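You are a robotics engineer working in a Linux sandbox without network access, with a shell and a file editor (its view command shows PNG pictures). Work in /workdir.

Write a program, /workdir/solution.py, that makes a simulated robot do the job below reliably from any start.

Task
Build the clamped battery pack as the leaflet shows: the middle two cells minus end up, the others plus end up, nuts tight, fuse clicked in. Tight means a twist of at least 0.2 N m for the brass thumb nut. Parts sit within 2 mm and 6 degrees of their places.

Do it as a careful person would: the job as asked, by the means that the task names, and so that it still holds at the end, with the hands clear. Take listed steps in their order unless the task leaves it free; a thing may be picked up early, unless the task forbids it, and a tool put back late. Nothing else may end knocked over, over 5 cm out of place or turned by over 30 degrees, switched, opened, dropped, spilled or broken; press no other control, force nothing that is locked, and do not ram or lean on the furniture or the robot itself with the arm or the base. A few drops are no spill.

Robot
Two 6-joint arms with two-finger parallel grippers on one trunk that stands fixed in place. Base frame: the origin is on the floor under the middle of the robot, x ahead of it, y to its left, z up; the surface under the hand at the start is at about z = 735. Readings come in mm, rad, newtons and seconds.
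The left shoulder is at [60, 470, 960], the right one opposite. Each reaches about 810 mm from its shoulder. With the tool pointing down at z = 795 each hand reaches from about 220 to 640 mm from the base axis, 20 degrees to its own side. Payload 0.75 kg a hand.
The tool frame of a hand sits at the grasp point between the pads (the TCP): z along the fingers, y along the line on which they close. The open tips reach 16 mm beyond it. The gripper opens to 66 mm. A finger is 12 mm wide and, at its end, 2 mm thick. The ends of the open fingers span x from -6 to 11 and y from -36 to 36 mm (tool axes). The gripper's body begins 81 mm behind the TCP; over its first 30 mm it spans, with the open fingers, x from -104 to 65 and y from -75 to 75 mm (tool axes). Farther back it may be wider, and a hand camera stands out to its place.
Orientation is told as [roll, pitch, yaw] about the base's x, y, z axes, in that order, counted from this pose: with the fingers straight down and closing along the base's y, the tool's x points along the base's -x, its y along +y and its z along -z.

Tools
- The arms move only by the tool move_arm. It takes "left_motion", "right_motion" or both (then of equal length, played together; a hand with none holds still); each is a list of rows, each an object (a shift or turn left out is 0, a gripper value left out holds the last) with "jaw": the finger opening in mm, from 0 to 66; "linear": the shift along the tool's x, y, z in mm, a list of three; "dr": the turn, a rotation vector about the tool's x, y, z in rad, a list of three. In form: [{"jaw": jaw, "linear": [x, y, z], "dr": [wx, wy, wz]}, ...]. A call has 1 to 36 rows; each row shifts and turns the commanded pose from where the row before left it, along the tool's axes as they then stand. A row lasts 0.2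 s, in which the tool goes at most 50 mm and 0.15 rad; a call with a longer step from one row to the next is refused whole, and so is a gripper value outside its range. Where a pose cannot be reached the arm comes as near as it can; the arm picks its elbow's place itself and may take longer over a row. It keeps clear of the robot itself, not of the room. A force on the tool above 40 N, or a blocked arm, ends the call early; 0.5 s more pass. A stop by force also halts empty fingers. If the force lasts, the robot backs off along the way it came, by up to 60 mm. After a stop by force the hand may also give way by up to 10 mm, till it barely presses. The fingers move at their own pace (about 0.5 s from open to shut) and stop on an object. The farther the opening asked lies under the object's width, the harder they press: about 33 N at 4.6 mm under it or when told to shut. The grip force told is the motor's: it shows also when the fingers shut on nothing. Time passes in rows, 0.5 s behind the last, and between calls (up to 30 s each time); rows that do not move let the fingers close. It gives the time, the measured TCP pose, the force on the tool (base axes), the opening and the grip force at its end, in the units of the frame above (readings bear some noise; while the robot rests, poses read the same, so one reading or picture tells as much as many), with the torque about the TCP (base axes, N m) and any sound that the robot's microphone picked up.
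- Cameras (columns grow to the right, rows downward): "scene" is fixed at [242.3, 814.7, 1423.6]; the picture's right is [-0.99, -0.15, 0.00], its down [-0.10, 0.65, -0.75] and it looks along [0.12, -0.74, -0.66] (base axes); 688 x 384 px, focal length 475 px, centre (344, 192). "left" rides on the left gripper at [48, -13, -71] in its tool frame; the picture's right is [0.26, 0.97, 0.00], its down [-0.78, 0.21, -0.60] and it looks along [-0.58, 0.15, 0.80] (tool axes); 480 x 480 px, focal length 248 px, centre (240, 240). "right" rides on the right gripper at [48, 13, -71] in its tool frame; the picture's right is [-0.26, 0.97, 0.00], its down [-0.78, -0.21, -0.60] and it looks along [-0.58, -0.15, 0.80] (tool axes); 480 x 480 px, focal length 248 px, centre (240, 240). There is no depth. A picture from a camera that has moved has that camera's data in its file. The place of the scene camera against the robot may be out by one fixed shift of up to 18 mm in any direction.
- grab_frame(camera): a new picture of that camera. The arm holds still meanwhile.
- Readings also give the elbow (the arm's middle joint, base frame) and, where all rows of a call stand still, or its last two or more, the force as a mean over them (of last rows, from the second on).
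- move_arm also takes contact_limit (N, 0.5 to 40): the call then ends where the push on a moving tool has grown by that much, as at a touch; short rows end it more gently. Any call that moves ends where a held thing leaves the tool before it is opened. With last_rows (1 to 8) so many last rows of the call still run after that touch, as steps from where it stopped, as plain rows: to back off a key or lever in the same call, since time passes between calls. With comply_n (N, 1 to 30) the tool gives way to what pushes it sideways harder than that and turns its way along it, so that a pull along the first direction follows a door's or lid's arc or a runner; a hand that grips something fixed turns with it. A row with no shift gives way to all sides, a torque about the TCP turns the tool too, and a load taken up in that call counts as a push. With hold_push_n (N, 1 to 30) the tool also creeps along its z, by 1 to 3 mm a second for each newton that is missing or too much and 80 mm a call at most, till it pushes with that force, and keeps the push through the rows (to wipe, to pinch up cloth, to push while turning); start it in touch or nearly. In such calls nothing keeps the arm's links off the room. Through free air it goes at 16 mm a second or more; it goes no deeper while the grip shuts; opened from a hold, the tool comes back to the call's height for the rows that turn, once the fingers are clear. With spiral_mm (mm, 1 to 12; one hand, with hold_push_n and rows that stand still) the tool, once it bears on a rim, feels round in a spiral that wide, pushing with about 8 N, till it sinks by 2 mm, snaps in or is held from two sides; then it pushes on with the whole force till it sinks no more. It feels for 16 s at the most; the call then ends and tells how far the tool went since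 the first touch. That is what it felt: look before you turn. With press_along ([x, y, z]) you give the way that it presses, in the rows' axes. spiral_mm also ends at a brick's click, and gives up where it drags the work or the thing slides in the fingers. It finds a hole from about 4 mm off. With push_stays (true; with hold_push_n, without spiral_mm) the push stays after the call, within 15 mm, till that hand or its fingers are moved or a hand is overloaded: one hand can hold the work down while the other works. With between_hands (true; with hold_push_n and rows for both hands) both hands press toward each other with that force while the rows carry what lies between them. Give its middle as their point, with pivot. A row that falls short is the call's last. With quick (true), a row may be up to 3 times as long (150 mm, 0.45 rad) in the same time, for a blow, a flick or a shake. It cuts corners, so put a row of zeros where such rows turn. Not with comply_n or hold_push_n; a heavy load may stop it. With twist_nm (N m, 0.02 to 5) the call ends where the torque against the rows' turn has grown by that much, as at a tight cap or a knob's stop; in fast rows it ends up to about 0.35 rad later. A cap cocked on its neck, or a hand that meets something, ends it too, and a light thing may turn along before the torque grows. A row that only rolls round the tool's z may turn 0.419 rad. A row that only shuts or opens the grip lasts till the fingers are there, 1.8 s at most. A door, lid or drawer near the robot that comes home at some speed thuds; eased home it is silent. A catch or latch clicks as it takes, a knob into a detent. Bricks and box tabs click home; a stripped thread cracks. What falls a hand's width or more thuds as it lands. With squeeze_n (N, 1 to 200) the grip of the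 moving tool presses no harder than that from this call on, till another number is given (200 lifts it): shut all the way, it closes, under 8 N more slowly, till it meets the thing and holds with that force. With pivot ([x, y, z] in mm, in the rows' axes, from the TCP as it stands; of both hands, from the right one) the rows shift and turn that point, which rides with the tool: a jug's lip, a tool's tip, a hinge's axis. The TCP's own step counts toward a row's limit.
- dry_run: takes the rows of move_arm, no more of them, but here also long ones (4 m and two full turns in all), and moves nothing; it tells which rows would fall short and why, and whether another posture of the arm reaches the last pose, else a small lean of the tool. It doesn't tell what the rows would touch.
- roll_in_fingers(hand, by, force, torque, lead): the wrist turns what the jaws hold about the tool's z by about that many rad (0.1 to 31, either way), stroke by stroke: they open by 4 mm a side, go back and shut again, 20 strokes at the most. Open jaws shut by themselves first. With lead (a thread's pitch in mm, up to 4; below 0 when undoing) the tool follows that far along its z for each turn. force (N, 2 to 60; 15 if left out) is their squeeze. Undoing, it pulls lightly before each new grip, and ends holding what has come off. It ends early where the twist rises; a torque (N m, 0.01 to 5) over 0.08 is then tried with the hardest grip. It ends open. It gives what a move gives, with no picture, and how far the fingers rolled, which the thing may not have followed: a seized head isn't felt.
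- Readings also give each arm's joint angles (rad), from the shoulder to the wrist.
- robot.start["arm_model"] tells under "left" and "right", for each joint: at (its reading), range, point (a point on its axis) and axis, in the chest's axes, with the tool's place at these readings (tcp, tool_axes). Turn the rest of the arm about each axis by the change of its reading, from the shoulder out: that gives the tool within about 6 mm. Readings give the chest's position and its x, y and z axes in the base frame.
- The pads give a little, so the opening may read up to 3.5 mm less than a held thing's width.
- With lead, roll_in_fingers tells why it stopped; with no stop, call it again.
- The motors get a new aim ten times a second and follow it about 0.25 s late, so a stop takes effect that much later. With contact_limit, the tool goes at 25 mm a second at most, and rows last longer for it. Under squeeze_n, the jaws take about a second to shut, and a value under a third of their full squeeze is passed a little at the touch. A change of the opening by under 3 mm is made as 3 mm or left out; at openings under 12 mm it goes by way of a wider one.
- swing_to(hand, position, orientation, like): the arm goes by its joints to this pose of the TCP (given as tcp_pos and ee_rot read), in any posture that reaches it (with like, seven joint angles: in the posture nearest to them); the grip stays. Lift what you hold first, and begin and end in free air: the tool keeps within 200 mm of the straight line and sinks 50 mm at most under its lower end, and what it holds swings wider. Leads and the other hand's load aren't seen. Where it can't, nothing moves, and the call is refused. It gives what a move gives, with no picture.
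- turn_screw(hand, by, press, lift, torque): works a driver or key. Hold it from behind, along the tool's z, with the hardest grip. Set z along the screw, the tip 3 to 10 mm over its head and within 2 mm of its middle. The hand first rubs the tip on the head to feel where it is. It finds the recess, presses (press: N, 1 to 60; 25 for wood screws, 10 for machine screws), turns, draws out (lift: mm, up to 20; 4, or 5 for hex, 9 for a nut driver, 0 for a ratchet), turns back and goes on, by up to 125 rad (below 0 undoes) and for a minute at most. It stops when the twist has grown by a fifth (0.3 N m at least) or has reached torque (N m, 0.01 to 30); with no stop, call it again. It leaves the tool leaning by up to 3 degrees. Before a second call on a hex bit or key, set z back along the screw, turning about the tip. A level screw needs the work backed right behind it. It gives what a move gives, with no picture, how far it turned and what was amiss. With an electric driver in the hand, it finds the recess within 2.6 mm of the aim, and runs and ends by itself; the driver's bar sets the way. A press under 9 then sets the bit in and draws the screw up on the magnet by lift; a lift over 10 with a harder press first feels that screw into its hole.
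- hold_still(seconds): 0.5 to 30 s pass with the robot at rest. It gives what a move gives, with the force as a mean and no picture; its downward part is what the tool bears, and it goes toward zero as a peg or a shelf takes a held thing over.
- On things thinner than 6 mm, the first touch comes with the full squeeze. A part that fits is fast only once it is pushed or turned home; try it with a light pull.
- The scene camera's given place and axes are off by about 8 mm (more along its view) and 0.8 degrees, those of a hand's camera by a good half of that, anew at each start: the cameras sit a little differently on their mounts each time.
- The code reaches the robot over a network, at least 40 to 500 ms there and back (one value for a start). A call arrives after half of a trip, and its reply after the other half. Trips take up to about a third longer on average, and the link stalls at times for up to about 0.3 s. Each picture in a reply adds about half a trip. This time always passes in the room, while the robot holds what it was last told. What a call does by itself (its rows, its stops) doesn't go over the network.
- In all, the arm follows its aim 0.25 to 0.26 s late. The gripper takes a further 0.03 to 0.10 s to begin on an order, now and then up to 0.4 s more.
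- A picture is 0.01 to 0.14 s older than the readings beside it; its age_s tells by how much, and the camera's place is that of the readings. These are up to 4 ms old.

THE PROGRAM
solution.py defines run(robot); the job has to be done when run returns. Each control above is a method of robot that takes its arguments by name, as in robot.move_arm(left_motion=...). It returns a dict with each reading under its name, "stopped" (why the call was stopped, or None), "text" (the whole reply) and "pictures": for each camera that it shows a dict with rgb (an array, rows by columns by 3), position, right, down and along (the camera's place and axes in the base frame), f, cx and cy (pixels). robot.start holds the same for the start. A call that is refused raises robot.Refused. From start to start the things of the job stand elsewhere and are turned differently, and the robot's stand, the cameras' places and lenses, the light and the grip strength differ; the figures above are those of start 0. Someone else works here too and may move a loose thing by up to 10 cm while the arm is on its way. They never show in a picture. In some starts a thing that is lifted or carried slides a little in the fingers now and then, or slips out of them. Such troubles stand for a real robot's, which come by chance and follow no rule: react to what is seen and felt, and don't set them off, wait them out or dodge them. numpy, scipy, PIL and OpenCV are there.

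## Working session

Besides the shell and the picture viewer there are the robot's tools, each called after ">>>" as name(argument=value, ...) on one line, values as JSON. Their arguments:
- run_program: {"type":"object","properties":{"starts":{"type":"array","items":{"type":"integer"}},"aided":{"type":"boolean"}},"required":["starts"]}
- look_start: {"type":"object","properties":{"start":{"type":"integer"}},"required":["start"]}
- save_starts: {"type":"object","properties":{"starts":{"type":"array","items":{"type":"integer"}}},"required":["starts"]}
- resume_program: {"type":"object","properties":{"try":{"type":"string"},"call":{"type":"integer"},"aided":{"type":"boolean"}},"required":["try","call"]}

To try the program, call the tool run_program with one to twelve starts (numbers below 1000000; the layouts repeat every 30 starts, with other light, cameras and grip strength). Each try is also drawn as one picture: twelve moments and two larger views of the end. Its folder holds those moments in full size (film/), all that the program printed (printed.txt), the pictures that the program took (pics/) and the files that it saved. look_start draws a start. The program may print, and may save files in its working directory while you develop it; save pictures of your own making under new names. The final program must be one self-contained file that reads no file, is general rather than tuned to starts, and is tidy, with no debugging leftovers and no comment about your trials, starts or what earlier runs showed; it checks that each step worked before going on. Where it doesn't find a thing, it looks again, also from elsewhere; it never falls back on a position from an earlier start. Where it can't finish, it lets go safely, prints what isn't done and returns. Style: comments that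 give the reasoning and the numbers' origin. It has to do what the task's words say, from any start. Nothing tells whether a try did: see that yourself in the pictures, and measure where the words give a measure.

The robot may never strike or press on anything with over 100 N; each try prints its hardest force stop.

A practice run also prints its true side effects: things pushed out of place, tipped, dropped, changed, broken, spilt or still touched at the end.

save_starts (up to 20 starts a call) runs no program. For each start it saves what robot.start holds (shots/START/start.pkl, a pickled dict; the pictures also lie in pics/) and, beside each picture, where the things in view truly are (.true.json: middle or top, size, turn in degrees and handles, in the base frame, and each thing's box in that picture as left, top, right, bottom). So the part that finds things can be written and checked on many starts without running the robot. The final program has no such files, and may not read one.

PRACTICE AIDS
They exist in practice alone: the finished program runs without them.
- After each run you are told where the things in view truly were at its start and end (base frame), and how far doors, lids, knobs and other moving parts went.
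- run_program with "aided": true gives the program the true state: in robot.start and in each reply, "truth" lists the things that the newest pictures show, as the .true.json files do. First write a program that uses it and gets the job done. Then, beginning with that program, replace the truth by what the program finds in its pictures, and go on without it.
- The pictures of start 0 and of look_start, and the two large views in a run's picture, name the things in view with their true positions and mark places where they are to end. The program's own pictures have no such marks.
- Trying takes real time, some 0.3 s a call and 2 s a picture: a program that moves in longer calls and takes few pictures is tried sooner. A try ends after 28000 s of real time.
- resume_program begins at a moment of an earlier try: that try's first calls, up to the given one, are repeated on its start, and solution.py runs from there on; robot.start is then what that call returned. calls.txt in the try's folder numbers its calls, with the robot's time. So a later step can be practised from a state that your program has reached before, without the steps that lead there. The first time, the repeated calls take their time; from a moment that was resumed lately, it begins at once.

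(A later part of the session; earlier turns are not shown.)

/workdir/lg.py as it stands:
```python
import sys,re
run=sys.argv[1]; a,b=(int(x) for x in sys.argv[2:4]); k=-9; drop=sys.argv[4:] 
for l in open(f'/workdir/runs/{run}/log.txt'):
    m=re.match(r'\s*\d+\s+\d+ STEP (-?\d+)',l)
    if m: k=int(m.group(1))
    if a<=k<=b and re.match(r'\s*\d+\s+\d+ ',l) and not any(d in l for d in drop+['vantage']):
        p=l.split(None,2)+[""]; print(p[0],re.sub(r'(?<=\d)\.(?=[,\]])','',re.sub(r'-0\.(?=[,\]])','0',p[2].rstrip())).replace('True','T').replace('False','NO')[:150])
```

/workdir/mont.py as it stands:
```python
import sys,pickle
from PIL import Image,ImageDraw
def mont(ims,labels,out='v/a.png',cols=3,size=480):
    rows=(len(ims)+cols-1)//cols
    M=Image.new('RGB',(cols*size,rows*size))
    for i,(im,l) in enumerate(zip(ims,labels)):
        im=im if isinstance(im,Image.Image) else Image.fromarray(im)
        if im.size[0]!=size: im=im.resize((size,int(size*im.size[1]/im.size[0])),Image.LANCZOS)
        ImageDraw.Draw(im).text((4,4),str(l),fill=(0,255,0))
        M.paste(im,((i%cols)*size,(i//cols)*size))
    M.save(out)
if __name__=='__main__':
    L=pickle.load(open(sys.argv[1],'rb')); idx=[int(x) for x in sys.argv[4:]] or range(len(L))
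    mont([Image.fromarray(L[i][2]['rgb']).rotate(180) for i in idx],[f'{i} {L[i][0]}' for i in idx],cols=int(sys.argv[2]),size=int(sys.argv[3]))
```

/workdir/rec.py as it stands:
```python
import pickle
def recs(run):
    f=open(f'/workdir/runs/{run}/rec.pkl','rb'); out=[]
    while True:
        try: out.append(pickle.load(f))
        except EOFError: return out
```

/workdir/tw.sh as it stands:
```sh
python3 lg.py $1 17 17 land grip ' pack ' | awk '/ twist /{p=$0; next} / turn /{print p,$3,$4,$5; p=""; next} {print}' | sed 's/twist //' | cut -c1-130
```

View /workdir/runs/034_start20/film.png

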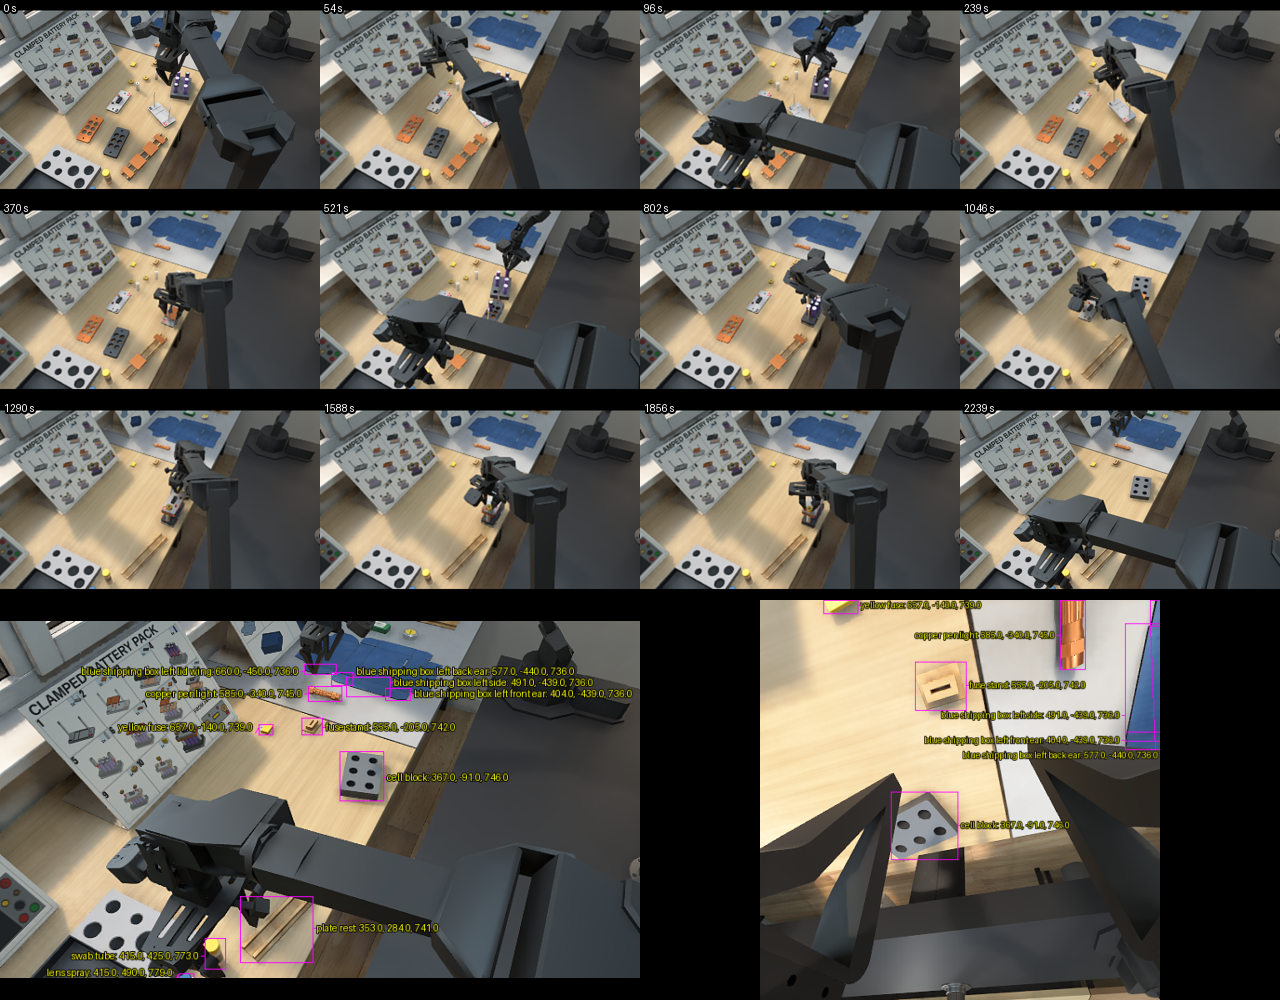

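```bash
cd /workdir; bash tw.sh 034_start20; echo; python3 lg.py 034_start20 17 17 | tail -42 | cut -c1-150
```

```text
620 STEP 17
635 4.39 3 10 0 5 1 3 2 F [2,-3,16] [4.7,3.4,-1.2] [-50,0,96.3] [336.7,66.3] 90
654 4.40 2 1 1 4 3 7 4 F [3,-4,16] [4.2,3.5,-1.1] [-50,0,95.6] [336.6,66.6] 90
671 4.39 6 5 2 6 2 3 4 F [-1,-2,13] [4,3.2,-1.6] [-50,0,94.9] [336.2,66.7] 90
687 4.39 4 8 3 8 -2 6 7 F [3,-4,14] [5.3,3.9,-0.9] [-50,0,94.2] [336.5,66.7] 90
703 4.39 9 7 10 2 3 5 5 F [-2,2,10] [5.1,3.9,-1.6] [-50,0,93.5] [335.9,66.9] 90
719 4.39 1 3 4 8 0 8 6 F [2,-3,11] [5.2,4.2,-1.5] [-50,0,92.8] [336,67] 90
735 4.39 6 5 8 5 7 4 2 F [1,-1,15] [3.9,2.9,-1.2] [-50,0,92.1] [335.8,66.9] 90
751 4.39 3 4 6 4 5 4 8 F [-4,6,10] [4.8,3.7,-1.3] [-50,0,91.4] [335.6,67.3] 90
764 2.56 2 8 6 3 F [0,-1,12] [0.1,6.3,-0.7] [-50,0,91] [335.4,67.5] 90
781 4.38 5 6 8 6 5 7 5 F [4,-6,15] [4.5,4.2,-1] [50,0,96.3] [335.4,67.9] 90
797 4.40 1 0 2 2 8 4 2 F [1,-2,12] [5,4.7,-1.2] [50,0,95.6] [334.8,67.6] 90
813 4.39 6 8 -1 5 6 7 8 F [-1,1,12] [3.8,4.1,-1.4] [50,0,94.9] [335.1,67.8] 90
830 4.39 8 0 6 0 2 -2 1 F [1,-1,10] [4.8,4.3,-1.5] [50,0,94.2] [334,68.6] 91
846 4.39 4 8 8 -2 0 1 1 F [-1,1,12] [5,5,-0.7] [50,0,93.5] [333.7,68.4] 91
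862 4.39 2 5 5 3 9 12 -1 F [-3,2,12] [3.8,4,-1.1] [50,0,92.8] [333.5,69.1] 91
878 4.39 8 9 6 6 7 9 6 F [-4,3,11] [4.1,4.2,-1.1] [50,0,92.1] [333.8,69.2] 91
895 4.39 5 -1 2 6 10 2 9 F [-2,1,12] [2.6,3.5,-1.6] [50,0,91.4] [333.4,70.1] 92
908 2.56 6 4 -2 3 F [-2,4,11] [-0.6,7.9,-0.4] [50,0,91] [333.8,70.5] 92
923 0.98 4 5 7 17 17 F [-2,0,17] [-3.1,3.6,-7] [-50,0,91] [333.8,70.1] 93
937 0.59 10 17 13 F [3,-2,15] [-1.8,3.3,-6.6] [50,0,91] [333.1,70.7] 92
955 1.39 2 10 7 13 14 12 12 F [4,-4,18] [-1.5,3.9,-6.5] [-50,0,91] [330.6,71.1] 91
969 0.79 23 14 28 8 F [1,-9,22] [-7.3,-0.2,-5.5] [50,0,91] [329.6,72] 89
982 FINDPACK [2,19.5,-0.4,-0.1,-0.1,-19.3]
 [-50,0,91] [310.1,74.2] 70
995 0.58 9 16 26 F [-3,-5,20] [-7.8,-1.7,-4.7] [50,0,91] [309.9,73.6] 70
998 NOTE heard move_arm thud, thud, thud
999 NOTE heard swing_to thud

908 twist 2.56 6 4 -2 3 F [-2,4,11] [-0.6,7.9,-0.4]
909 grip 34.80 34.60
910 turn [50,0,91] [333.8,70.5] 92
914 pack T term:0.87/0.53 term:0.93/0.72 [-0.4,0,-0.3,-0.1,0.1,0.3]
915 land T 1 [0.1,-0.6,0.5] F [1.7,-2.5,3.6]
916 grip 0.00 22.80
923 twist 0.98 4 5 7 17 17 F [-2,0,17] [-3.1,3.6,-7]
924 grip 34.80 35.00
925 turn [-50,0,91] [333.8,70.1] 93
929 pack T term:0.89/0.60 term:0.89/0.60 [0.7,0.7,0.1,-0.2,0,-0.3]
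931 land T 2 [-0.2,-0.4,1] F [1.6,-2,3.3]
932 grip 0.00 23.40
937 twist 0.59 10 17 13 F [3,-2,15] [-1.8,3.3,-6.6]
938 grip 34.80 35.00
939 turn [50,0,91] [333.1,70.7] 92
943 pack T term:0.89/0.60 term:0.94/0.71 [0.5,2.5,-0.5,0,0,-1.7]
945 land T 2 [0.2,0.6,-0.1] F [1,-0.8,2.8]
946 grip 0.00 23.10
955 twist 1.39 2 10 7 13 14 12 12 F [4,-4,18] [-1.5,3.9,-6.5]
956 grip 34.80 34.30
957 turn [-50,0,91] [330.6,71.1] 91
961 pack T term:0.76/0.62 term:0.89/0.62 [0.9,1,0.7,0,0.1,-1.2]
962 land T 1 [-0.7,-0.1,0.5] F [2,-2.2,3.9]
963 grip 0.00 22.80
969 twist 0.79 23 14 28 8 F [1,-9,22] [-7.3,-0.2,-5.5]
970 grip 34.80 35.00
971 turn [50,0,91] [329.6,72] 89
975 pack NO term:0.22/0.73 term:0.23/0.76 [0,0,0,0,0,0]
976 grip 34.80 35.00
982 FINDPACK [2,19.5,-0.4,-0.1,-0.1,-19.3]
982 turn [-50,0,91] [310.1,74.2] 70
985 pack T term:0.69/0.68 term:0.65/0.67 [-0.6,0,0,0.2,0.1,-0.1]
989 land T 4 [-0.2,-0.6,-0.5] F [0.4,-1.2,4.6]
990 grip 0.00 22.80
995 twist 0.58 9 16 26 F [-3,-5,20] [-7.8,-1.7,-4.7]
996 grip 34.80 35.00
997 turn [50,0,91] [309.9,73.6] 70
998 NOTE heard move_arm thud, thud, thud
999 NOTE heard swing_to thud
1001 pack NO term:0.13/0.76 term:0.15/0.76 [0,0,0,0,0,0]
1002 grip 34.80 35.00
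1068 FAIL 17 Trouble('the pack is nowhere to be seen')
```

```bash
cd /workdir; bash tw.sh 034_start21; echo;  bash tw.sh 034_start22
```

```text
759 STEP 17
775 4.40 3 1 3 6 3 2 2 F [3,-5,16] [5.3,2.9,-1.2] [-50,0,96.3] [325.6,16] 6
791 4.40 5 4 6 2 4 4 6 F [-1,1,13] [4.3,3,-1.8] [-50,0,95.6] [325.6,16] 6
807 4.39 3 5 4 4 2 3 9 F [1,-4,15] [4,2.8,-1.5] [-50,0,94.9] [325.3,16.1] 6
823 4.39 6 -1 1 2 6 4 1 F [0,-2,14] [5,2.9,-2.7] [-50,0,94.2] [325.2,16.2] 6
839 4.38 4 3 5 6 4 1 7 F [1,-1,12] [5.4,3.1,-2.2] [-50,0,93.5] [325,16.1] 6
855 4.40 2 0 5 2 1 7 3 F [-1,2,13] [5.7,2.8,-2.4] [-50,0,92.8] [324.9,16.4] 5
871 4.40 4 0 4 3 0 0 1 F [-2,2,13] [4.7,2.8,-1.4] [-50,0,92.1] [325.2,16.8] 5
887 4.39 5 -1 3 -2 1 2 1 F [1,-1,13] [4.7,2.8,-1.1] [-50,0,91.4] [324.7,16.7] 5
903 2.54 6 3 3 0 F [-1,-2,11] [0.3,5.6,-0.7] [-50,0,91] [324.8,16.8] 5
921 4.40 4 5 4 2 7 2 5 F [5,-8,18] [5,3.6,-2.2] [50,0,96.3] [324.4,17.2] 4
937 4.40 3 0 5 7 7 4 2 F [6,-10,18] [4.1,3,-1.3] [50,0,95.6] [324.4,17.5] 4
953 4.40 7 6 0 5 2 5 3 F [2,-2,13] [4.6,3.6,-1.8] [50,0,94.9] [324.7,17.6] 4
969 4.40 3 5 4 1 6 2 4 F [5,-7,16] [5.2,3.9,-1.6] [50,0,94.2] [325.6,18.3] 2
985 4.39 1 2 2 3 3 2 1 F [-1,0,12] [4.6,3.4,-1.2] [50,0,93.5] [325.8,18.9] 2
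1001 4.39 7 5 3 3 2 2 4 F [-5,7,12] [4.7,4,-1.1] [50,0,92.8] [327.2,18.6] 2
1020 4.39 4 -1 4 5 3 4 6 F [0,-1,13] [4.6,3.4,-1.2] [50,0,92.1] [327.4,18.7] 2
1036 4.40 6 1 2 6 6 5 3 F [-3,3,9] [5.1,3.8,-1.7] [50,0,91.4] [327.3,19.2] 2
1049 2.54 5 7 2 -6 F [7,-9,16] [0.1,6.1,-1.9] [50,0,91] [328.4,18.3] 1
1064 0.98 9 7 4 16 18 F [3,-7,18] [-2.3,3.6,-7.2] [-50,0,91] [328.6,18.9] 2
1075 0.19 18 F [-1,0,18] [-0.1,2,-6.6] [50,0,91] [327.5,18.8] -0
1086 0.20 4 F [0,-1,15] [0.3,2,-6.6] [-50,0,91] [327.6,19.4] -0
1100 0.20 7 F [-2,4,16] [0.3,2.1,-6.8] [50,0,91] [327,19.3] -0
1111 0.19 3 F [3,-7,19] [-0.1,2.4,-6.7] [-50,0,91] [327,19.7] -0
1122 0.19 13 F [2,-3,18] [0.2,2.3,-7] [50,0,91] [326.4,20] -1
1142 1.98 7 7 7 17 16 13 10 19 25 20 F [3,-10,23] [-1,6.4,-6.5] [-50,0,91] [326.5,20.6] -0
1153 0.19 6 F [2,-4,18] [0.3,1.7,-6.6] [50,0,91] [324.5,21.1] -3
1164 0.20 -1 F [3,-8,17] [0.2,1.8,-6.8] [-50,0,91] [324.4,21.2] -3
1176 0.19 4 F [2,-2,18] [-0.1,1.8,-6.5] [50,0,91] [324.1,21.4] -3
1189 0.39 6 7 F [1,1,16] [0.1,3.2,-7.7] [-50,0,91] [324.5,21.6] -3
1200 0.19 10 F [10,-13,22] [0.2,1.8,-8.3] [50,0,91] [323.2,20.9] -4
1211 0.19 14 F [3,-6,20] [-0.6,2.2,-7] [-50,0,91] [323.1,21.1] -4
1223 0.20 6 F [9,-12,24] [0.1,1.6,-6.6] [50,0,91] [322.5,20.2] -6
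1235 0.38 13 11 F [1,-2,16] [-0.8,3,-7.5] [-50,0,91] [322.5,20.5] -6
1249 0.40 25 8 F [6,-12,24] [-3.2,-0.1,-7.7] [50,0,91] [320.5,18.8] -9
1260 0.18 33 F [-1,1,19] [-2.3,0.5,-3.3] [-50,0,91] [320.8,20.2] -8
1272 0.19 18 F [4,-3,19] [0.1,2,-7.2] [50,0,91] [318.7,17.2] -12
1283 0.20 5 F [0,1,16] [-0.6,1.9,-6.8] [-50,0,91] [318.8,17.7] -12
1304 1.98 8 11 22 18 14 25 24 14 12 23 F [9,-15,22] [-0.3,3.8,-6.1] [50,0,91] [317.9,16.9] -13
1316 0.39 21 8 F [0,-2,17] [-1.7,2.4,-7.7] [-50,0,91] [316,19.6] -13
1327 0.19 7 F [7,-11,24] [-0.1,1.3,-8] [50,0,91] [313.8,16.4] -16
1330 TIGHT NO

644 STEP 17
659 4.40 9 9 4 7 4 5 -1 F [-6,-8,11] [-5,3.3,-2] [-50,0,96.3] [336.7,-26.6] -158
675 4.39 5 5 5 7 4 4 9 F [3,3,15] [-3.9,3.4,-1.3] [-50,0,95.6] [336.1,-26.8] -158
691 4.39 4 4 2 5 3 2 6 F [-2,-4,10] [-4.9,3.7,-2.4] [-50,0,94.9] [336.1,-26.8] -158
709 4.39 7 2 4 9 5 4 3 F [8,9,16] [-3.9,3.2,-2.1] [-50,0,94.2] [335.9,-26.8] -158
725 4.38 5 4 5 8 8 4 8 F [4,6,13] [-4.7,3.6,-3.5] [-50,0,93.5] [335.7,-27.1] -158
742 4.39 7 8 4 9 7 3 3 F [-5,-7,10] [-5.3,4,-3.4] [-50,0,92.8] [335.7,-27.2] -158
758 4.38 10 7 4 9 2 4 7 F [6,9,17] [-4.7,3.6,-1.1] [-50,0,92.1] [335.7,-27.2] -158
774 4.38 8 4 6 6 5 7 3 F [3,3,15] [-3.8,2.9,-2.2] [-50,0,91.4] [335.7,-27.8] -158
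787 2.58 6 7 6 7 F [9,11,17] [-6.5,-1.3,-2.2] [-50,0,91] [335.3,-27.8] -158
804 4.40 6 5 14 12 11 2 5 F [3,6,14] [-5.3,3.1,-0.9] [50,0,96.3] [335.1,-28.4] -158
823 4.40 4 4 7 1 4 5 4 F [-1,-2,10] [-4.7,3,-1.8] [50,0,95.6] [335.3,-29] -158
841 4.39 7 11 5 4 2 1 6 F [0,-1,12] [-5,3,-1] [50,0,94.9] [334.8,-29] -158
857 4.39 9 4 8 2 2 -1 2 F [-1,-2,12] [-4.4,3,-1.3] [50,0,94.2] [334.7,-29.5] -157
873 4.39 0 5 3 3 1 1 6 F [1,0,12] [-4.4,2.7,-1.7] [50,0,93.5] [334.4,-30.2] -157
889 4.39 8 6 2 1 4 12 3 F [-1,-2,11] [-4.6,3,-1.3] [50,0,92.8] [334.3,-30.3] -157
905 4.38 4 1 7 6 6 9 8 F [2,3,14] [-4.5,2.8,-1.4] [50,0,92.1] [333.7,-31] -157
922 4.39 6 8 6 4 4 0 5 F [0,0,11] [-5.8,3.6,-1.4] [50,0,91.4] [333.5,-31.4] -157
938 2.56 1 4 3 6 F [-1,-4,10] [-7,-2.6,-0.6] [50,0,91] [333.2,-31.3] -156
952 0.79 12 11 10 11 F [1,4,18] [-1.2,-2.7,-6.6] [-50,0,91] [333.6,-31.3] -156
967 1.00 5 9 8 6 7 F [0,1,16] [-2.3,-3.6,-6.7] [50,0,91] [333.4,-32.1] -157
978 0.19 15 F [3,6,20] [-1.3,-0.4,-6.6] [-50,0,91] [332.3,-33.5] -157
992 0.80 13 17 17 6 F [2,2,17] [-1,-4.2,-7] [50,0,91] [332.4,-34.2] -157
1004 0.19 14 F [9,12,23] [0.2,-0.7,-7.2] [-50,0,91] [333.6,-38.7] -161
1015 0.19 6 F [0,4,17] [-2,-0.7,-7.3] [50,0,91] [333.4,-39] -161
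1029 0.19 11 F [1,3,20] [-0.8,-0.4,-6.5] [-50,0,91] [332.7,-38.8] -160
1041 0.19 13 F [4,7,17] [-2.2,-1.4,-7.6] [50,0,91] [332.5,-39.5] -160
1052 0.19 14 F [0,2,17] [-2.3,-0.5,-7.5] [-50,0,91] [331.4,-39] -158
1063 0.19 14 F [1,6,17] [-2.2,-0.4,-6.6] [50,0,91] [331.6,-39.9] -159
1074 0.19 12 F [4,6,18] [-2,-0.4,-7.4] [-50,0,91] [330.8,-39.6] -157
1094 1.99 7 13 12 12 20 24 12 7 7 14 F [2,4,19] [-5.6,-4.2,-6.3] [50,0,91] [330.5,-40.1] -157
1109 0.38 25 23 F [6,5,18] [2.9,-3.4,-7.9] [-50,0,91] [330.3,-41.4] -157
1122 0.19 12 F [1,4,17] [-1.3,-1.5,-6.8] [50,0,91] [329.9,-42.5] -158
1133 0.19 8 F [1,4,17] [-1.8,-0.5,-7.8] [-50,0,91] [329.4,-43.8] -158
1144 0.19 13 F [0,2,16] [-2,-0.9,-6.7] [50,0,91] [329.9,-43.7] -158
1155 0.18 28 F [9,10,19] [1.4,-1.3,-6.7] [-50,0,91] [328.9,-43.8] -158
1166 0.19 11 F [1,6,19] [-2.5,-0.6,-7.2] [50,0,91] [329,-44.4] -158
1177 0.19 13 F [6,8,22] [0.5,-1.3,-6.7] [-50,0,91] [328.5,-44.4] -157
1188 0.19 14 F [4,9,19] [-2.8,-0.6,-7.5] [50,0,91] [328.7,-45.5] -158
1207 1.18 14 17 16 12 12 28 F [0,0,19] [-2.8,-3.3,-5.7] [-50,0,91] [327.5,-44.9] -157
1218 0.19 21 F [4,9,20] [-3,-1,-6.9] [50,0,91] [327.5,-46.5] -158
1221 TIGHT NO
```

```bash
cd /workdir; export OMP_NUM_THREADS=1 OPENBLAS_NUM_THREADS=1
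cat sh.py tr.py; python3 lg.py 034_start25 11 11 | tail -22 | cut -c1-150; grep -c grab_frame runs/034_start*/calls.txt; python3 sh.py 034_start25 396,399,403,406,410,413
```

```text
import sys,glob,os,cv2,numpy as np
from rec import recs
from mont import mont
def files(run):
    d=f'/workdir/runs/{run}'; g=[r for r in recs(run) if r[1]=='grab_frame']
    p=sorted(glob.glob(d+'/pics/*.png'),key=lambda p:int(os.path.basename(p).split('_')[0])); p=[x for x in p if not os.path.basename(x).startswith('000')][-len(g):]
    return {r[0]:x for r,x in zip(g,p)}
if __name__=='__main__':
    # sh.py run n,n,n [x y side] [cols] : upright raw pictures
    F=files(sys.argv[1]); ns=[int(x) for x in sys.argv[2].split(',')]; ns=[min(F,key=lambda k:abs(k-n)) for n in ns]
    x,y,s=(int(v) for v in sys.argv[3:6]) if len(sys.argv)>5 else (0,0,480)
    cols=int(sys.argv[6]) if len(sys.argv)>6 else min(len(ns),4 if len(ns)>6 else 3); size=min(520,1500//cols)
    mont([cv2.resize(cv2.imread(F[n])[::-1,::-1,::-1][y:y+s,x:x+s],(size,size),interpolation=cv2.INTER_CUBIC) for n in ns],ns,'v/a.png',cols,size)
"""tr.py run n,n word : truth at these calls"""
import sys
from rec import recs
R={r[0]:r for r in recs(sys.argv[1])}
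for n in map(int,sys.argv[2].split(',')):
    T=R[n][3].get('truth') or []
    print(n,R[n][1],'; '.join(f"{t['name']} {t['centre']} y{t['yaw']} t{t['tilt']}" for t in T if any(w in t['name'] for w in sys.argv[3:])))
378 STEP 11 upper frame
378 pick upper frame [599.3,236.6,739.5] left cost 1.17 w 56.00 lean 0 to [336.8,20.4,806.9]
385 land T 2 [0.8,0,-0.6] F [-10.9,5,2.7]
386 grip 0.00 55.30
387 held T uppe:0.94/0.92 [0.2,0.1,-0.2,-0.3,0.1,-0.1]
388 picked T uppe:0.94/0.92 [3,-0.6,-0.4]
389 held T uppe:0.92/0.92 [0,0,0,0,0,0]
391 !! move_arm stopped in row 11 (left hand): the held thing left the tool; the commanded pose is now the measured one
391 RECOVER the left arm stopped in row 11 (left hand): the held thing left the tool; the commanded po
391 FORGET upper frame [539.2,170.3,822.5]
399 FINDPACK [-0.3,0.1,0.5,0,0,-0.3]
399 SEARCH upper frame
462 FAIL 11 Trouble('a upper frame is nowhere to be seen')
runs/034_start20/calls.txt:207
runs/034_start21/calls.txt:240
runs/034_start22/calls.txt:207
runs/034_start23/calls.txt:235
runs/034_start24/calls.txt:170
runs/034_start25/calls.txt:122
```

```bash
cd /workdir; cat src/c_shapes.py
```

```text
# ---------------------------------------------------------------------------
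# Shapes.  Sizes were measured in close pictures of the parts.  In a part's own
# frame z counts from its underside and +x points to the pack's plus end.
# ---------------------------------------------------------------------------
class Shape:
    """Edges to look for, and the solids that the part is made of."""

    def __init__(self, name, ends=2, crease=1.0):
        self.name = name
        self.crease = crease               # how much an edge counts where both of its faces show
        self.ends = ends                   # 1: its two ends differ, 2: they are alike, 0: it is round
        self.edges = np.zeros((0, 13))     # point, tangent, normals of the two faces that meet, weight
        self.boxes, self.posts = [], []

    def add(self, points, tangent, face, other_face, weight):
        columns = [np.broadcast_to(c, points.shape) for c in (points, tangent, face, other_face)]
        self.edges = np.vstack([self.edges, np.c_[np.hstack(columns), np.full(len(points), weight)]])
        return self

    def line(self, start, end, face=Z, other_face=Z, weight=1.0, gap=2.5):
        way = np.subtract(end, start)
        shares = np.linspace(0, 1, max(2, int(norm(way) / gap)) + 2)[1:-1, None]
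        return self.add(start + shares * way, unit(way), face, other_face, weight)

    def rectangle(self, x, y, half_x, half_y, z, weight=1.0, gap=1.5):
        corners = [(x + i * half_x, y + j * half_y, z) for i, j in ((1, 1), (-1, 1), (-1, -1), (1, -1))]
        for k in range(4):
            self.line(corners[k - 1], corners[k], weight=weight, gap=gap)
        return self

    def ring(self, x, y, radius, z, weight=1.0, face=Z, wall=False):
        """A circle on a face, on a wall (with no face), or where the two meet."""
        out = about(2, np.linspace(0, 2 * math.pi, max(12, int(2.5 * radius)), endpoint=False))[..., 0]
        face = out if face is None else face
        return self.add(out * radius + (x, y, z), np.cross(Z, out), face, out if wall else face, weight)

    def box(self, half_x, half_y, low, high, corner=0.0, foot=0.3, gap=2.5, x=0.0):
        """A block.  Its foot counts little by default, as it lies in the block's own shadow."""
        for out, along, depth, length in ((X, Y, half_x, half_y), (Y, X, half_y, half_x)):
            for side in (out, -out):
                middle, reach = X * x + side * depth, along * (length - corner)
                self.line(middle - reach + Z * high, middle + reach + Z * high, side, Z, 1.0, gap)
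                self.line(middle - reach + Z * low, middle + reach + Z * low, side, -Z, foot, gap)
        for i, j in ((1, 1), (-1, 1), (-1, -1), (1, -1)) if not corner else ():
            upright = np.array([x + i * half_x, j * half_y, 0])
            self.line(upright + Z * low, upright + Z * high, i * X, j * Y, 0.7, gap)
        return self.solid((x - half_x, -half_y, low), (x + half_x, half_y, high))

    def solid(self, low, high):
        self.boxes.append(np.array([low, high], float))
        return self

    def post(self, x, y, radius, low, high, weight=1.0, foot=0.3, top=1.0):
        self.posts.append((x, y, radius, low, high, weight))
        return self.ring(x, y, radius, high, top, Z, True).ring(x, y, radius, low, foot, -Z, True)

    def samples(self, eye):
        """Points, tangents and weights of the edges that face an eye, with the posts' silhouettes."""
        edges = self.edges.copy()
        sight = unit(eye - edges[:, :3])
        one, other = (sight * edges[:, 6:9]).sum(1) > 0.08, (sight * edges[:, 9:12]).sum(1) > 0.08
        edges[one & other, 12] *= self.crease
        parts = [edges[(one | other) & (edges[:, 12] > 0)]]
        for x, y, radius, low, high, weight in self.posts:
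            away = eye[:2] - (x, y)
            half = math.acos(min(1, radius / norm(away)))
            for angle in math.atan2(away[1], away[0]) + np.array([half, -half]) if half > 0.3 else ():
                foot = np.array([x + radius * math.cos(angle), y + radius * math.sin(angle), 0])
                parts.append(Shape('').line(foot + Z * low, foot + Z * high, weight=weight).edges)
        edges = np.vstack(parts)
        broadside = norm(np.cross(edges[:, 3:6], unit(eye - edges[:, :3])), axis=1)     # seen end on, an edge says little
        return edges[:, :3], edges[:, 3:6], edges[:, 12] * broadside

    def hides(self, points, eye, grow=-0.4):
        """Which points the solids, grown by so much, hide from the eye."""
        ray = eye - points
        ray[np.abs(ray) < 1e-6] = 1e-6
        hidden = np.zeros(len(points), bool)
        for low, high in self.boxes:
            a, b = (low - grow - points) / ray, (high + grow - points) / ray
            hidden |= np.maximum(np.minimum(a, b).max(1), 0) < np.minimum(np.maximum(a, b).min(1), 1)
        for x, y, radius, low, high, _ in self.posts:
            off, square = points[:, :2] - (x, y), (ray[:, :2] ** 2).sum(1)
            nearest = -(off * ray[:, :2]).sum(1) / square
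            half = np.sqrt(np.maximum(nearest ** 2 - ((off ** 2).sum(1) - (radius + grow) ** 2) / square, 0))
            a, b = (low - grow - points[:, 2]) / ray[:, 2], (high + grow - points[:, 2]) / ray[:, 2]
            hidden |= (np.maximum(np.maximum(nearest - half, np.minimum(a, b)), 0)
                       < np.minimum(np.minimum(nearest + half, np.maximum(a, b)), 1))
        return hidden

    def skin(self):
        """Points about 3 mm apart on the solids, for working out clearances."""
        span = lambda low, high: np.linspace(low, high, int((high - low) / 3) + 2)
        parts = []
        for low, high in self.boxes:
            points = grid(*map(span, low, high))
            parts.append(points[((points == low) | (points == high))[:, :2].any(1) | (points[:, 2] == high[2])])
        for x, y, radius, low, high, _ in self.posts:
            angle, z = grid(span(0, 2 * math.pi * radius)[1:] / radius, span(low, high)).T
            parts.append(np.c_[x + radius * np.cos(angle), y + radius * np.sin(angle), z])
        return np.vstack(parts)

    def hulls(self):
        """The corners of each solid."""
        return [grid(*box.T) for box in self.boxes] + [
            np.array([(x + i, y + j, z) for i, j in circle(radius) for z in (low, high)])
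            for x, y, radius, low, high, _ in self.posts]

    def middle(self):
        return (self.skin.min(0) + self.skin.max(0)) / 2


ROD_X, ROD_TOP, NUT_WIDTH = 50.0, 102.0, 24.8
SLOTS = [(x, y) for x in (-24.0, 0.0, 24.0) for y in (-12.0, 12.0)]


def slab(name, half_y, top, ends, divider=None):
    """One of the four big parts: 124 long with round corners, and perhaps two plate pockets in a 2 mm ridge."""
    shape = Shape(name, ends).box(62, half_y, 0, top, corner=5)
    if divider:
        ridge = top + 2
        shape.edges = shape.edges[(np.abs(shape.edges[:, 0]) > 42) | (shape.edges[:, 2] < 1)]
        for side in (1, -1):
            shape.line((-40, 28.1 * side, ridge), (40, 28.1 * side, ridge), Y * side, Z)
            shape.line((divider + 0.6 * side, -24, ridge), (divider + 0.6 * side, 24, ridge), weight=0.5)
            shape.solid((-41, 26.1 * side - 2, top), (41, 26.1 * side + 2, ridge))
            shape.solid((38.4 * side - 2.6, -28, top), (38.4 * side + 2.6, 28, ridge))
        shape.rectangle(0, 0, 35.7, 24.1, ridge, 0.3, 2.5)
    return shape


def bored(shape, top, rod_hole, cell_hole=None):
    for x in (-ROD_X, ROD_X):
        shape.ring(x, 0, rod_hole, top)
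    for x, y in SLOTS if cell_hole else ():
        shape.ring(x, y, cell_hole, top)
    return shape


def labelled(shape, top):
    """The red plus label and the black minus label."""
    return shape.rectangle(51, -19, 8, 5, top).rectangle(-51, -19, 8, 5, top)


def with_rods(shape):
    for x in (-ROD_X, ROD_X):
        shape.post(x, 0, 2.9, 10, ROD_TOP - 1, weight=0.6, foot=0, top=0.5).ring(x, 0, 1.9, ROD_TOP, 0.5)      # chamfered
    return shape


BASE = with_rods(labelled(slab('base', 29, 10, 1, divider=-12), 10))
BASE.edges[BASE.edges[:, 2] == 0, 2] = 2       # its sides end 2 mm over the bench
LOWER = bored(slab('lower frame', 28, 12, 2), 12, 4.1, 10)
UPPER = bored(slab('upper frame', 28, 7, 1, divider=12), 7, 3.5, 9.5)
TERMINAL = bored(labelled(slab('terminal plate', 28, 8, 1), 8), 8, 3.5)
TERMINAL.box(17, 7, 8, 19, foot=1, gap=1.5).rectangle(0, 0, 11.2, 2, 19, 0.5)      # the fuse holder and its slot
TERMINAL.post(24, 18.5, 4.3, 8, 15, top=0.3).post(-24, 18.5, 4.3, 8, 15, top=0.3)
NARROW = Shape('narrow plate', crease=0.15).box(10.5, 23, 0, 4, corner=2, foot=1, gap=1.5)
WIDE = Shape('wide plate', crease=0.15).box(22.5, 23, 0, 4, corner=2, foot=1, gap=1.5)
CELL = Shape('cell', 0).post(0, 0, 9, 0.8, 64.5, weight=0.6, foot=0.6, top=0)       # z points to its plus end
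CELL.ring(0, 0, 7.35, 0.1, 2.0, -Z).ring(0, 0, 9, 9.3, 1.5, None)                   # the minus cap and the black band
CELL.ring(0, 0, 9, 63, 0.6, None).ring(0, 0, 7.95, 64.5, 2.0).ring(0, 0, 3.45, 65.2, 0.7)      # the plus cap
SLEEVE = Shape('sleeve', 0).post(0, 0, 8, 0, 46).ring(0, 0, 3.3, 46).ring(0, 0, 3.3, 0, face=-Z)
NUT = Shape('nut', 0).post(0, 0, 12.4, 5, 14, foot=0.6).ring(0, 0, 2.7, 14, 2.0)
NUT.post(0, 0, 7, 0, 5, weight=0.2, foot=0, top=0)
FUSE = Shape('fuse').box(14.3, 4.35, 10, 30, foot=0.7, gap=1.5)
FUSE.box(4.1, 0.5, 0, 10, foot=1, gap=1.5, x=6).box(4.1, 0.5, 0, 10, foot=1, gap=1.5, x=-6)
RODS = with_rods(Shape('rods'))
SLABS, PLATES = (BASE, LOWER, UPPER, TERMINAL), (NARROW, WIDE)
COUNTS = {BASE: 1, LOWER: 1, UPPER: 1, TERMINAL: 1, WIDE: 2, NARROW: 2, CELL: 6, SLEEVE: 2, NUT: 2, FUSE: 1}


class Stance:
    """A way that a part can rest on the bench, and the pattern of colour that it then shows."""

    def __init__(self, shape, rests, pattern, usual=True):
        self.shape, self.rests = shape, rests      # its possible poses in the pattern's frame
        self.pattern = pattern                     # (colour, height, points, weight); weight below 0: not this colour
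        self.usual = usual                         # False: only after a fall
        self.round = shape.ends == 0 and rests[0][2, 2] > 0.5


def oblong(colour, half_x, half_y, z):
    def rim(grow):
        corners = np.array([(1, 1), (-1, 1), (-1, -1), (1, -1), (1, 1)]) * (half_x + grow, half_y + grow)
        return np.vstack([np.linspace(a, b, 11)[1::2] for a, b in zip(corners, corners[1:])])
    return [(colour, z, rim(-2.5), 0.5), (colour, z, rim(3), -0.5)]


def circle(radius):
    return about(2, np.linspace(0, 2 * math.pi, 12, endpoint=False))[:, :2, 0] * radius


def washer(colour, radius, z):
    return [(colour, z, circle(0.68 * radius), 0.5), (colour, z, circle(0.5), -0.25),
            (colour, z, circle(radius + 3), -0.25)]


def standing_cell(floor, in_block):
    """A bright cap over a purple side, with or without the block's grey round it."""
    return [('white', floor + 65, circle(4.5), 0.3), ('white', floor + 65, circle(9.5), -0.2),
            *(('purple', floor + z, np.zeros((1, 2)), 0.1) for z in (24, 32, 40)),
            ('grey', BLOCK_TOP, circle(14), 0.2 if in_block else -0.2)]


def lying(length, radius):
    """A thing on its side, its middle over the origin, pointing either way along x."""
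    return [pose(Z * radius, rot(Z * turn) @ rot(Y * 90 * DEG) @ rot(Z * 90 * DEG)) @ pose(-Z * length / 2)
            for turn in (0, math.pi)]


EITHER_WAY = [pose(), flat(0, 0, 0, math.pi)]
END_OVER_END = pose(Z * 65, rot(X * math.pi))                # of a cell
LOOKALIKE = {BASE: EITHER_WAY[1], UPPER: EITHER_WAY[1], TERMINAL: EITHER_WAY[1], CELL: END_OVER_END,
             WIDE: flat(0, 0, 0, 90 * DEG)}
RACK, BLOCK_FLOOR, BLOCK_TOP, FUSE_STAND = 12, 4, 20, 6      # how high the rack, cell block and stand carry their parts
WELL = Shape('cell block').solid((-21, -21, 0), (21, 21, BLOCK_TOP))
STAND = Shape('fuse stand').solid((-16, -7, -FUSE_STAND), (16, 7, 9))       # in the fuse's frame
STANCES = [
    Stance(UPPER, EITHER_WAY, oblong('orange', 62, 28, 7)),
    Stance(LOWER, [pose()], oblong('grey', 62, 28, 12)),
    Stance(BASE, EITHER_WAY, oblong('grey', 62, 29, 10)),
    Stance(TERMINAL, EITHER_WAY, oblong('grey', 62, 28, 8)),
    *(Stance(plate, [pose(Z * z)], oblong('orange', half, 23, z + 4), usual=z > 0)
      for plate, half in ((WIDE, 22.5), (NARROW, 10.5)) for z in (RACK, 0)),
    Stance(CELL, [pose(Z * BLOCK_FLOOR), pose(Z * BLOCK_FLOOR) @ END_OVER_END], standing_cell(BLOCK_FLOOR, True)),
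    Stance(CELL, [pose(), END_OVER_END], standing_cell(0, False)),
    Stance(CELL, lying(65, 9)[:1], oblong('purple', 29, 9, 9), usual=False),
    Stance(SLEEVE, [pose()], washer('white', 8, 46)),
    Stance(SLEEVE, lying(46, 8)[:1], oblong('white', 23, 8, 8), usual=False),
    Stance(NUT, [pose()], washer('yellow', 12.4, 14)),
    Stance(FUSE, [pose(Z * FUSE_STAND)], oblong('yellow', 14.5, 4.5, FUSE_STAND + 30)),
    Stance(FUSE, lying(40, 4.5), oblong('yellow', 10, 14.5, 9)),
]


def finger_edges(jaw):
    """The fingers' edges that their own camera sees against the bench, in the hand frame."""
    shape = Shape('fingers')
    for side in (1, -1):
        for start, end, weight, gap in (((4.8, 0, 0), (-4.9, 0, 0), 1, 1),
                                        ((-4.9, 0, 0), (-26.7, 6.05, -60.7), 1, 2),
                                        ((4.8, 2.03, 0), (12.7, 19.1, -39), 1, 1.5),
                                        ((-2, 2, -19.5), (-21, 7.4, -71.7), 0.5, 2)):
            shape.line(*(np.add(p, Y * jaw / 2) * (1, side, 1) for p in (start, end)), X, -Z, weight, gap)
    return shape


def finger_hulls(jaw):
    """Corners of the convex pieces of both fingers: tapered blade, knuckle and carriage."""
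    pieces = [[(x, y, 0) for x in (-4.9, 4.8) for y in (0, 2)]
              + [(x, y, z) for x, z in ((16.1, -55.7), (-28.5, -65.7)) for y in (5, 26.5)],
              [(x, y, z) for x, z in ((16.1, -54.7), (26, -62), (26.5, -71), (20, -85), (-33.5, -85), (-33.5, -70),
                                      (-26.5, -60.7)) for y in (5, 27)]]
    return [(np.array(piece) + Y * jaw / 2) * (1, side, 1) for piece in pieces for side in (1, -1)]
```

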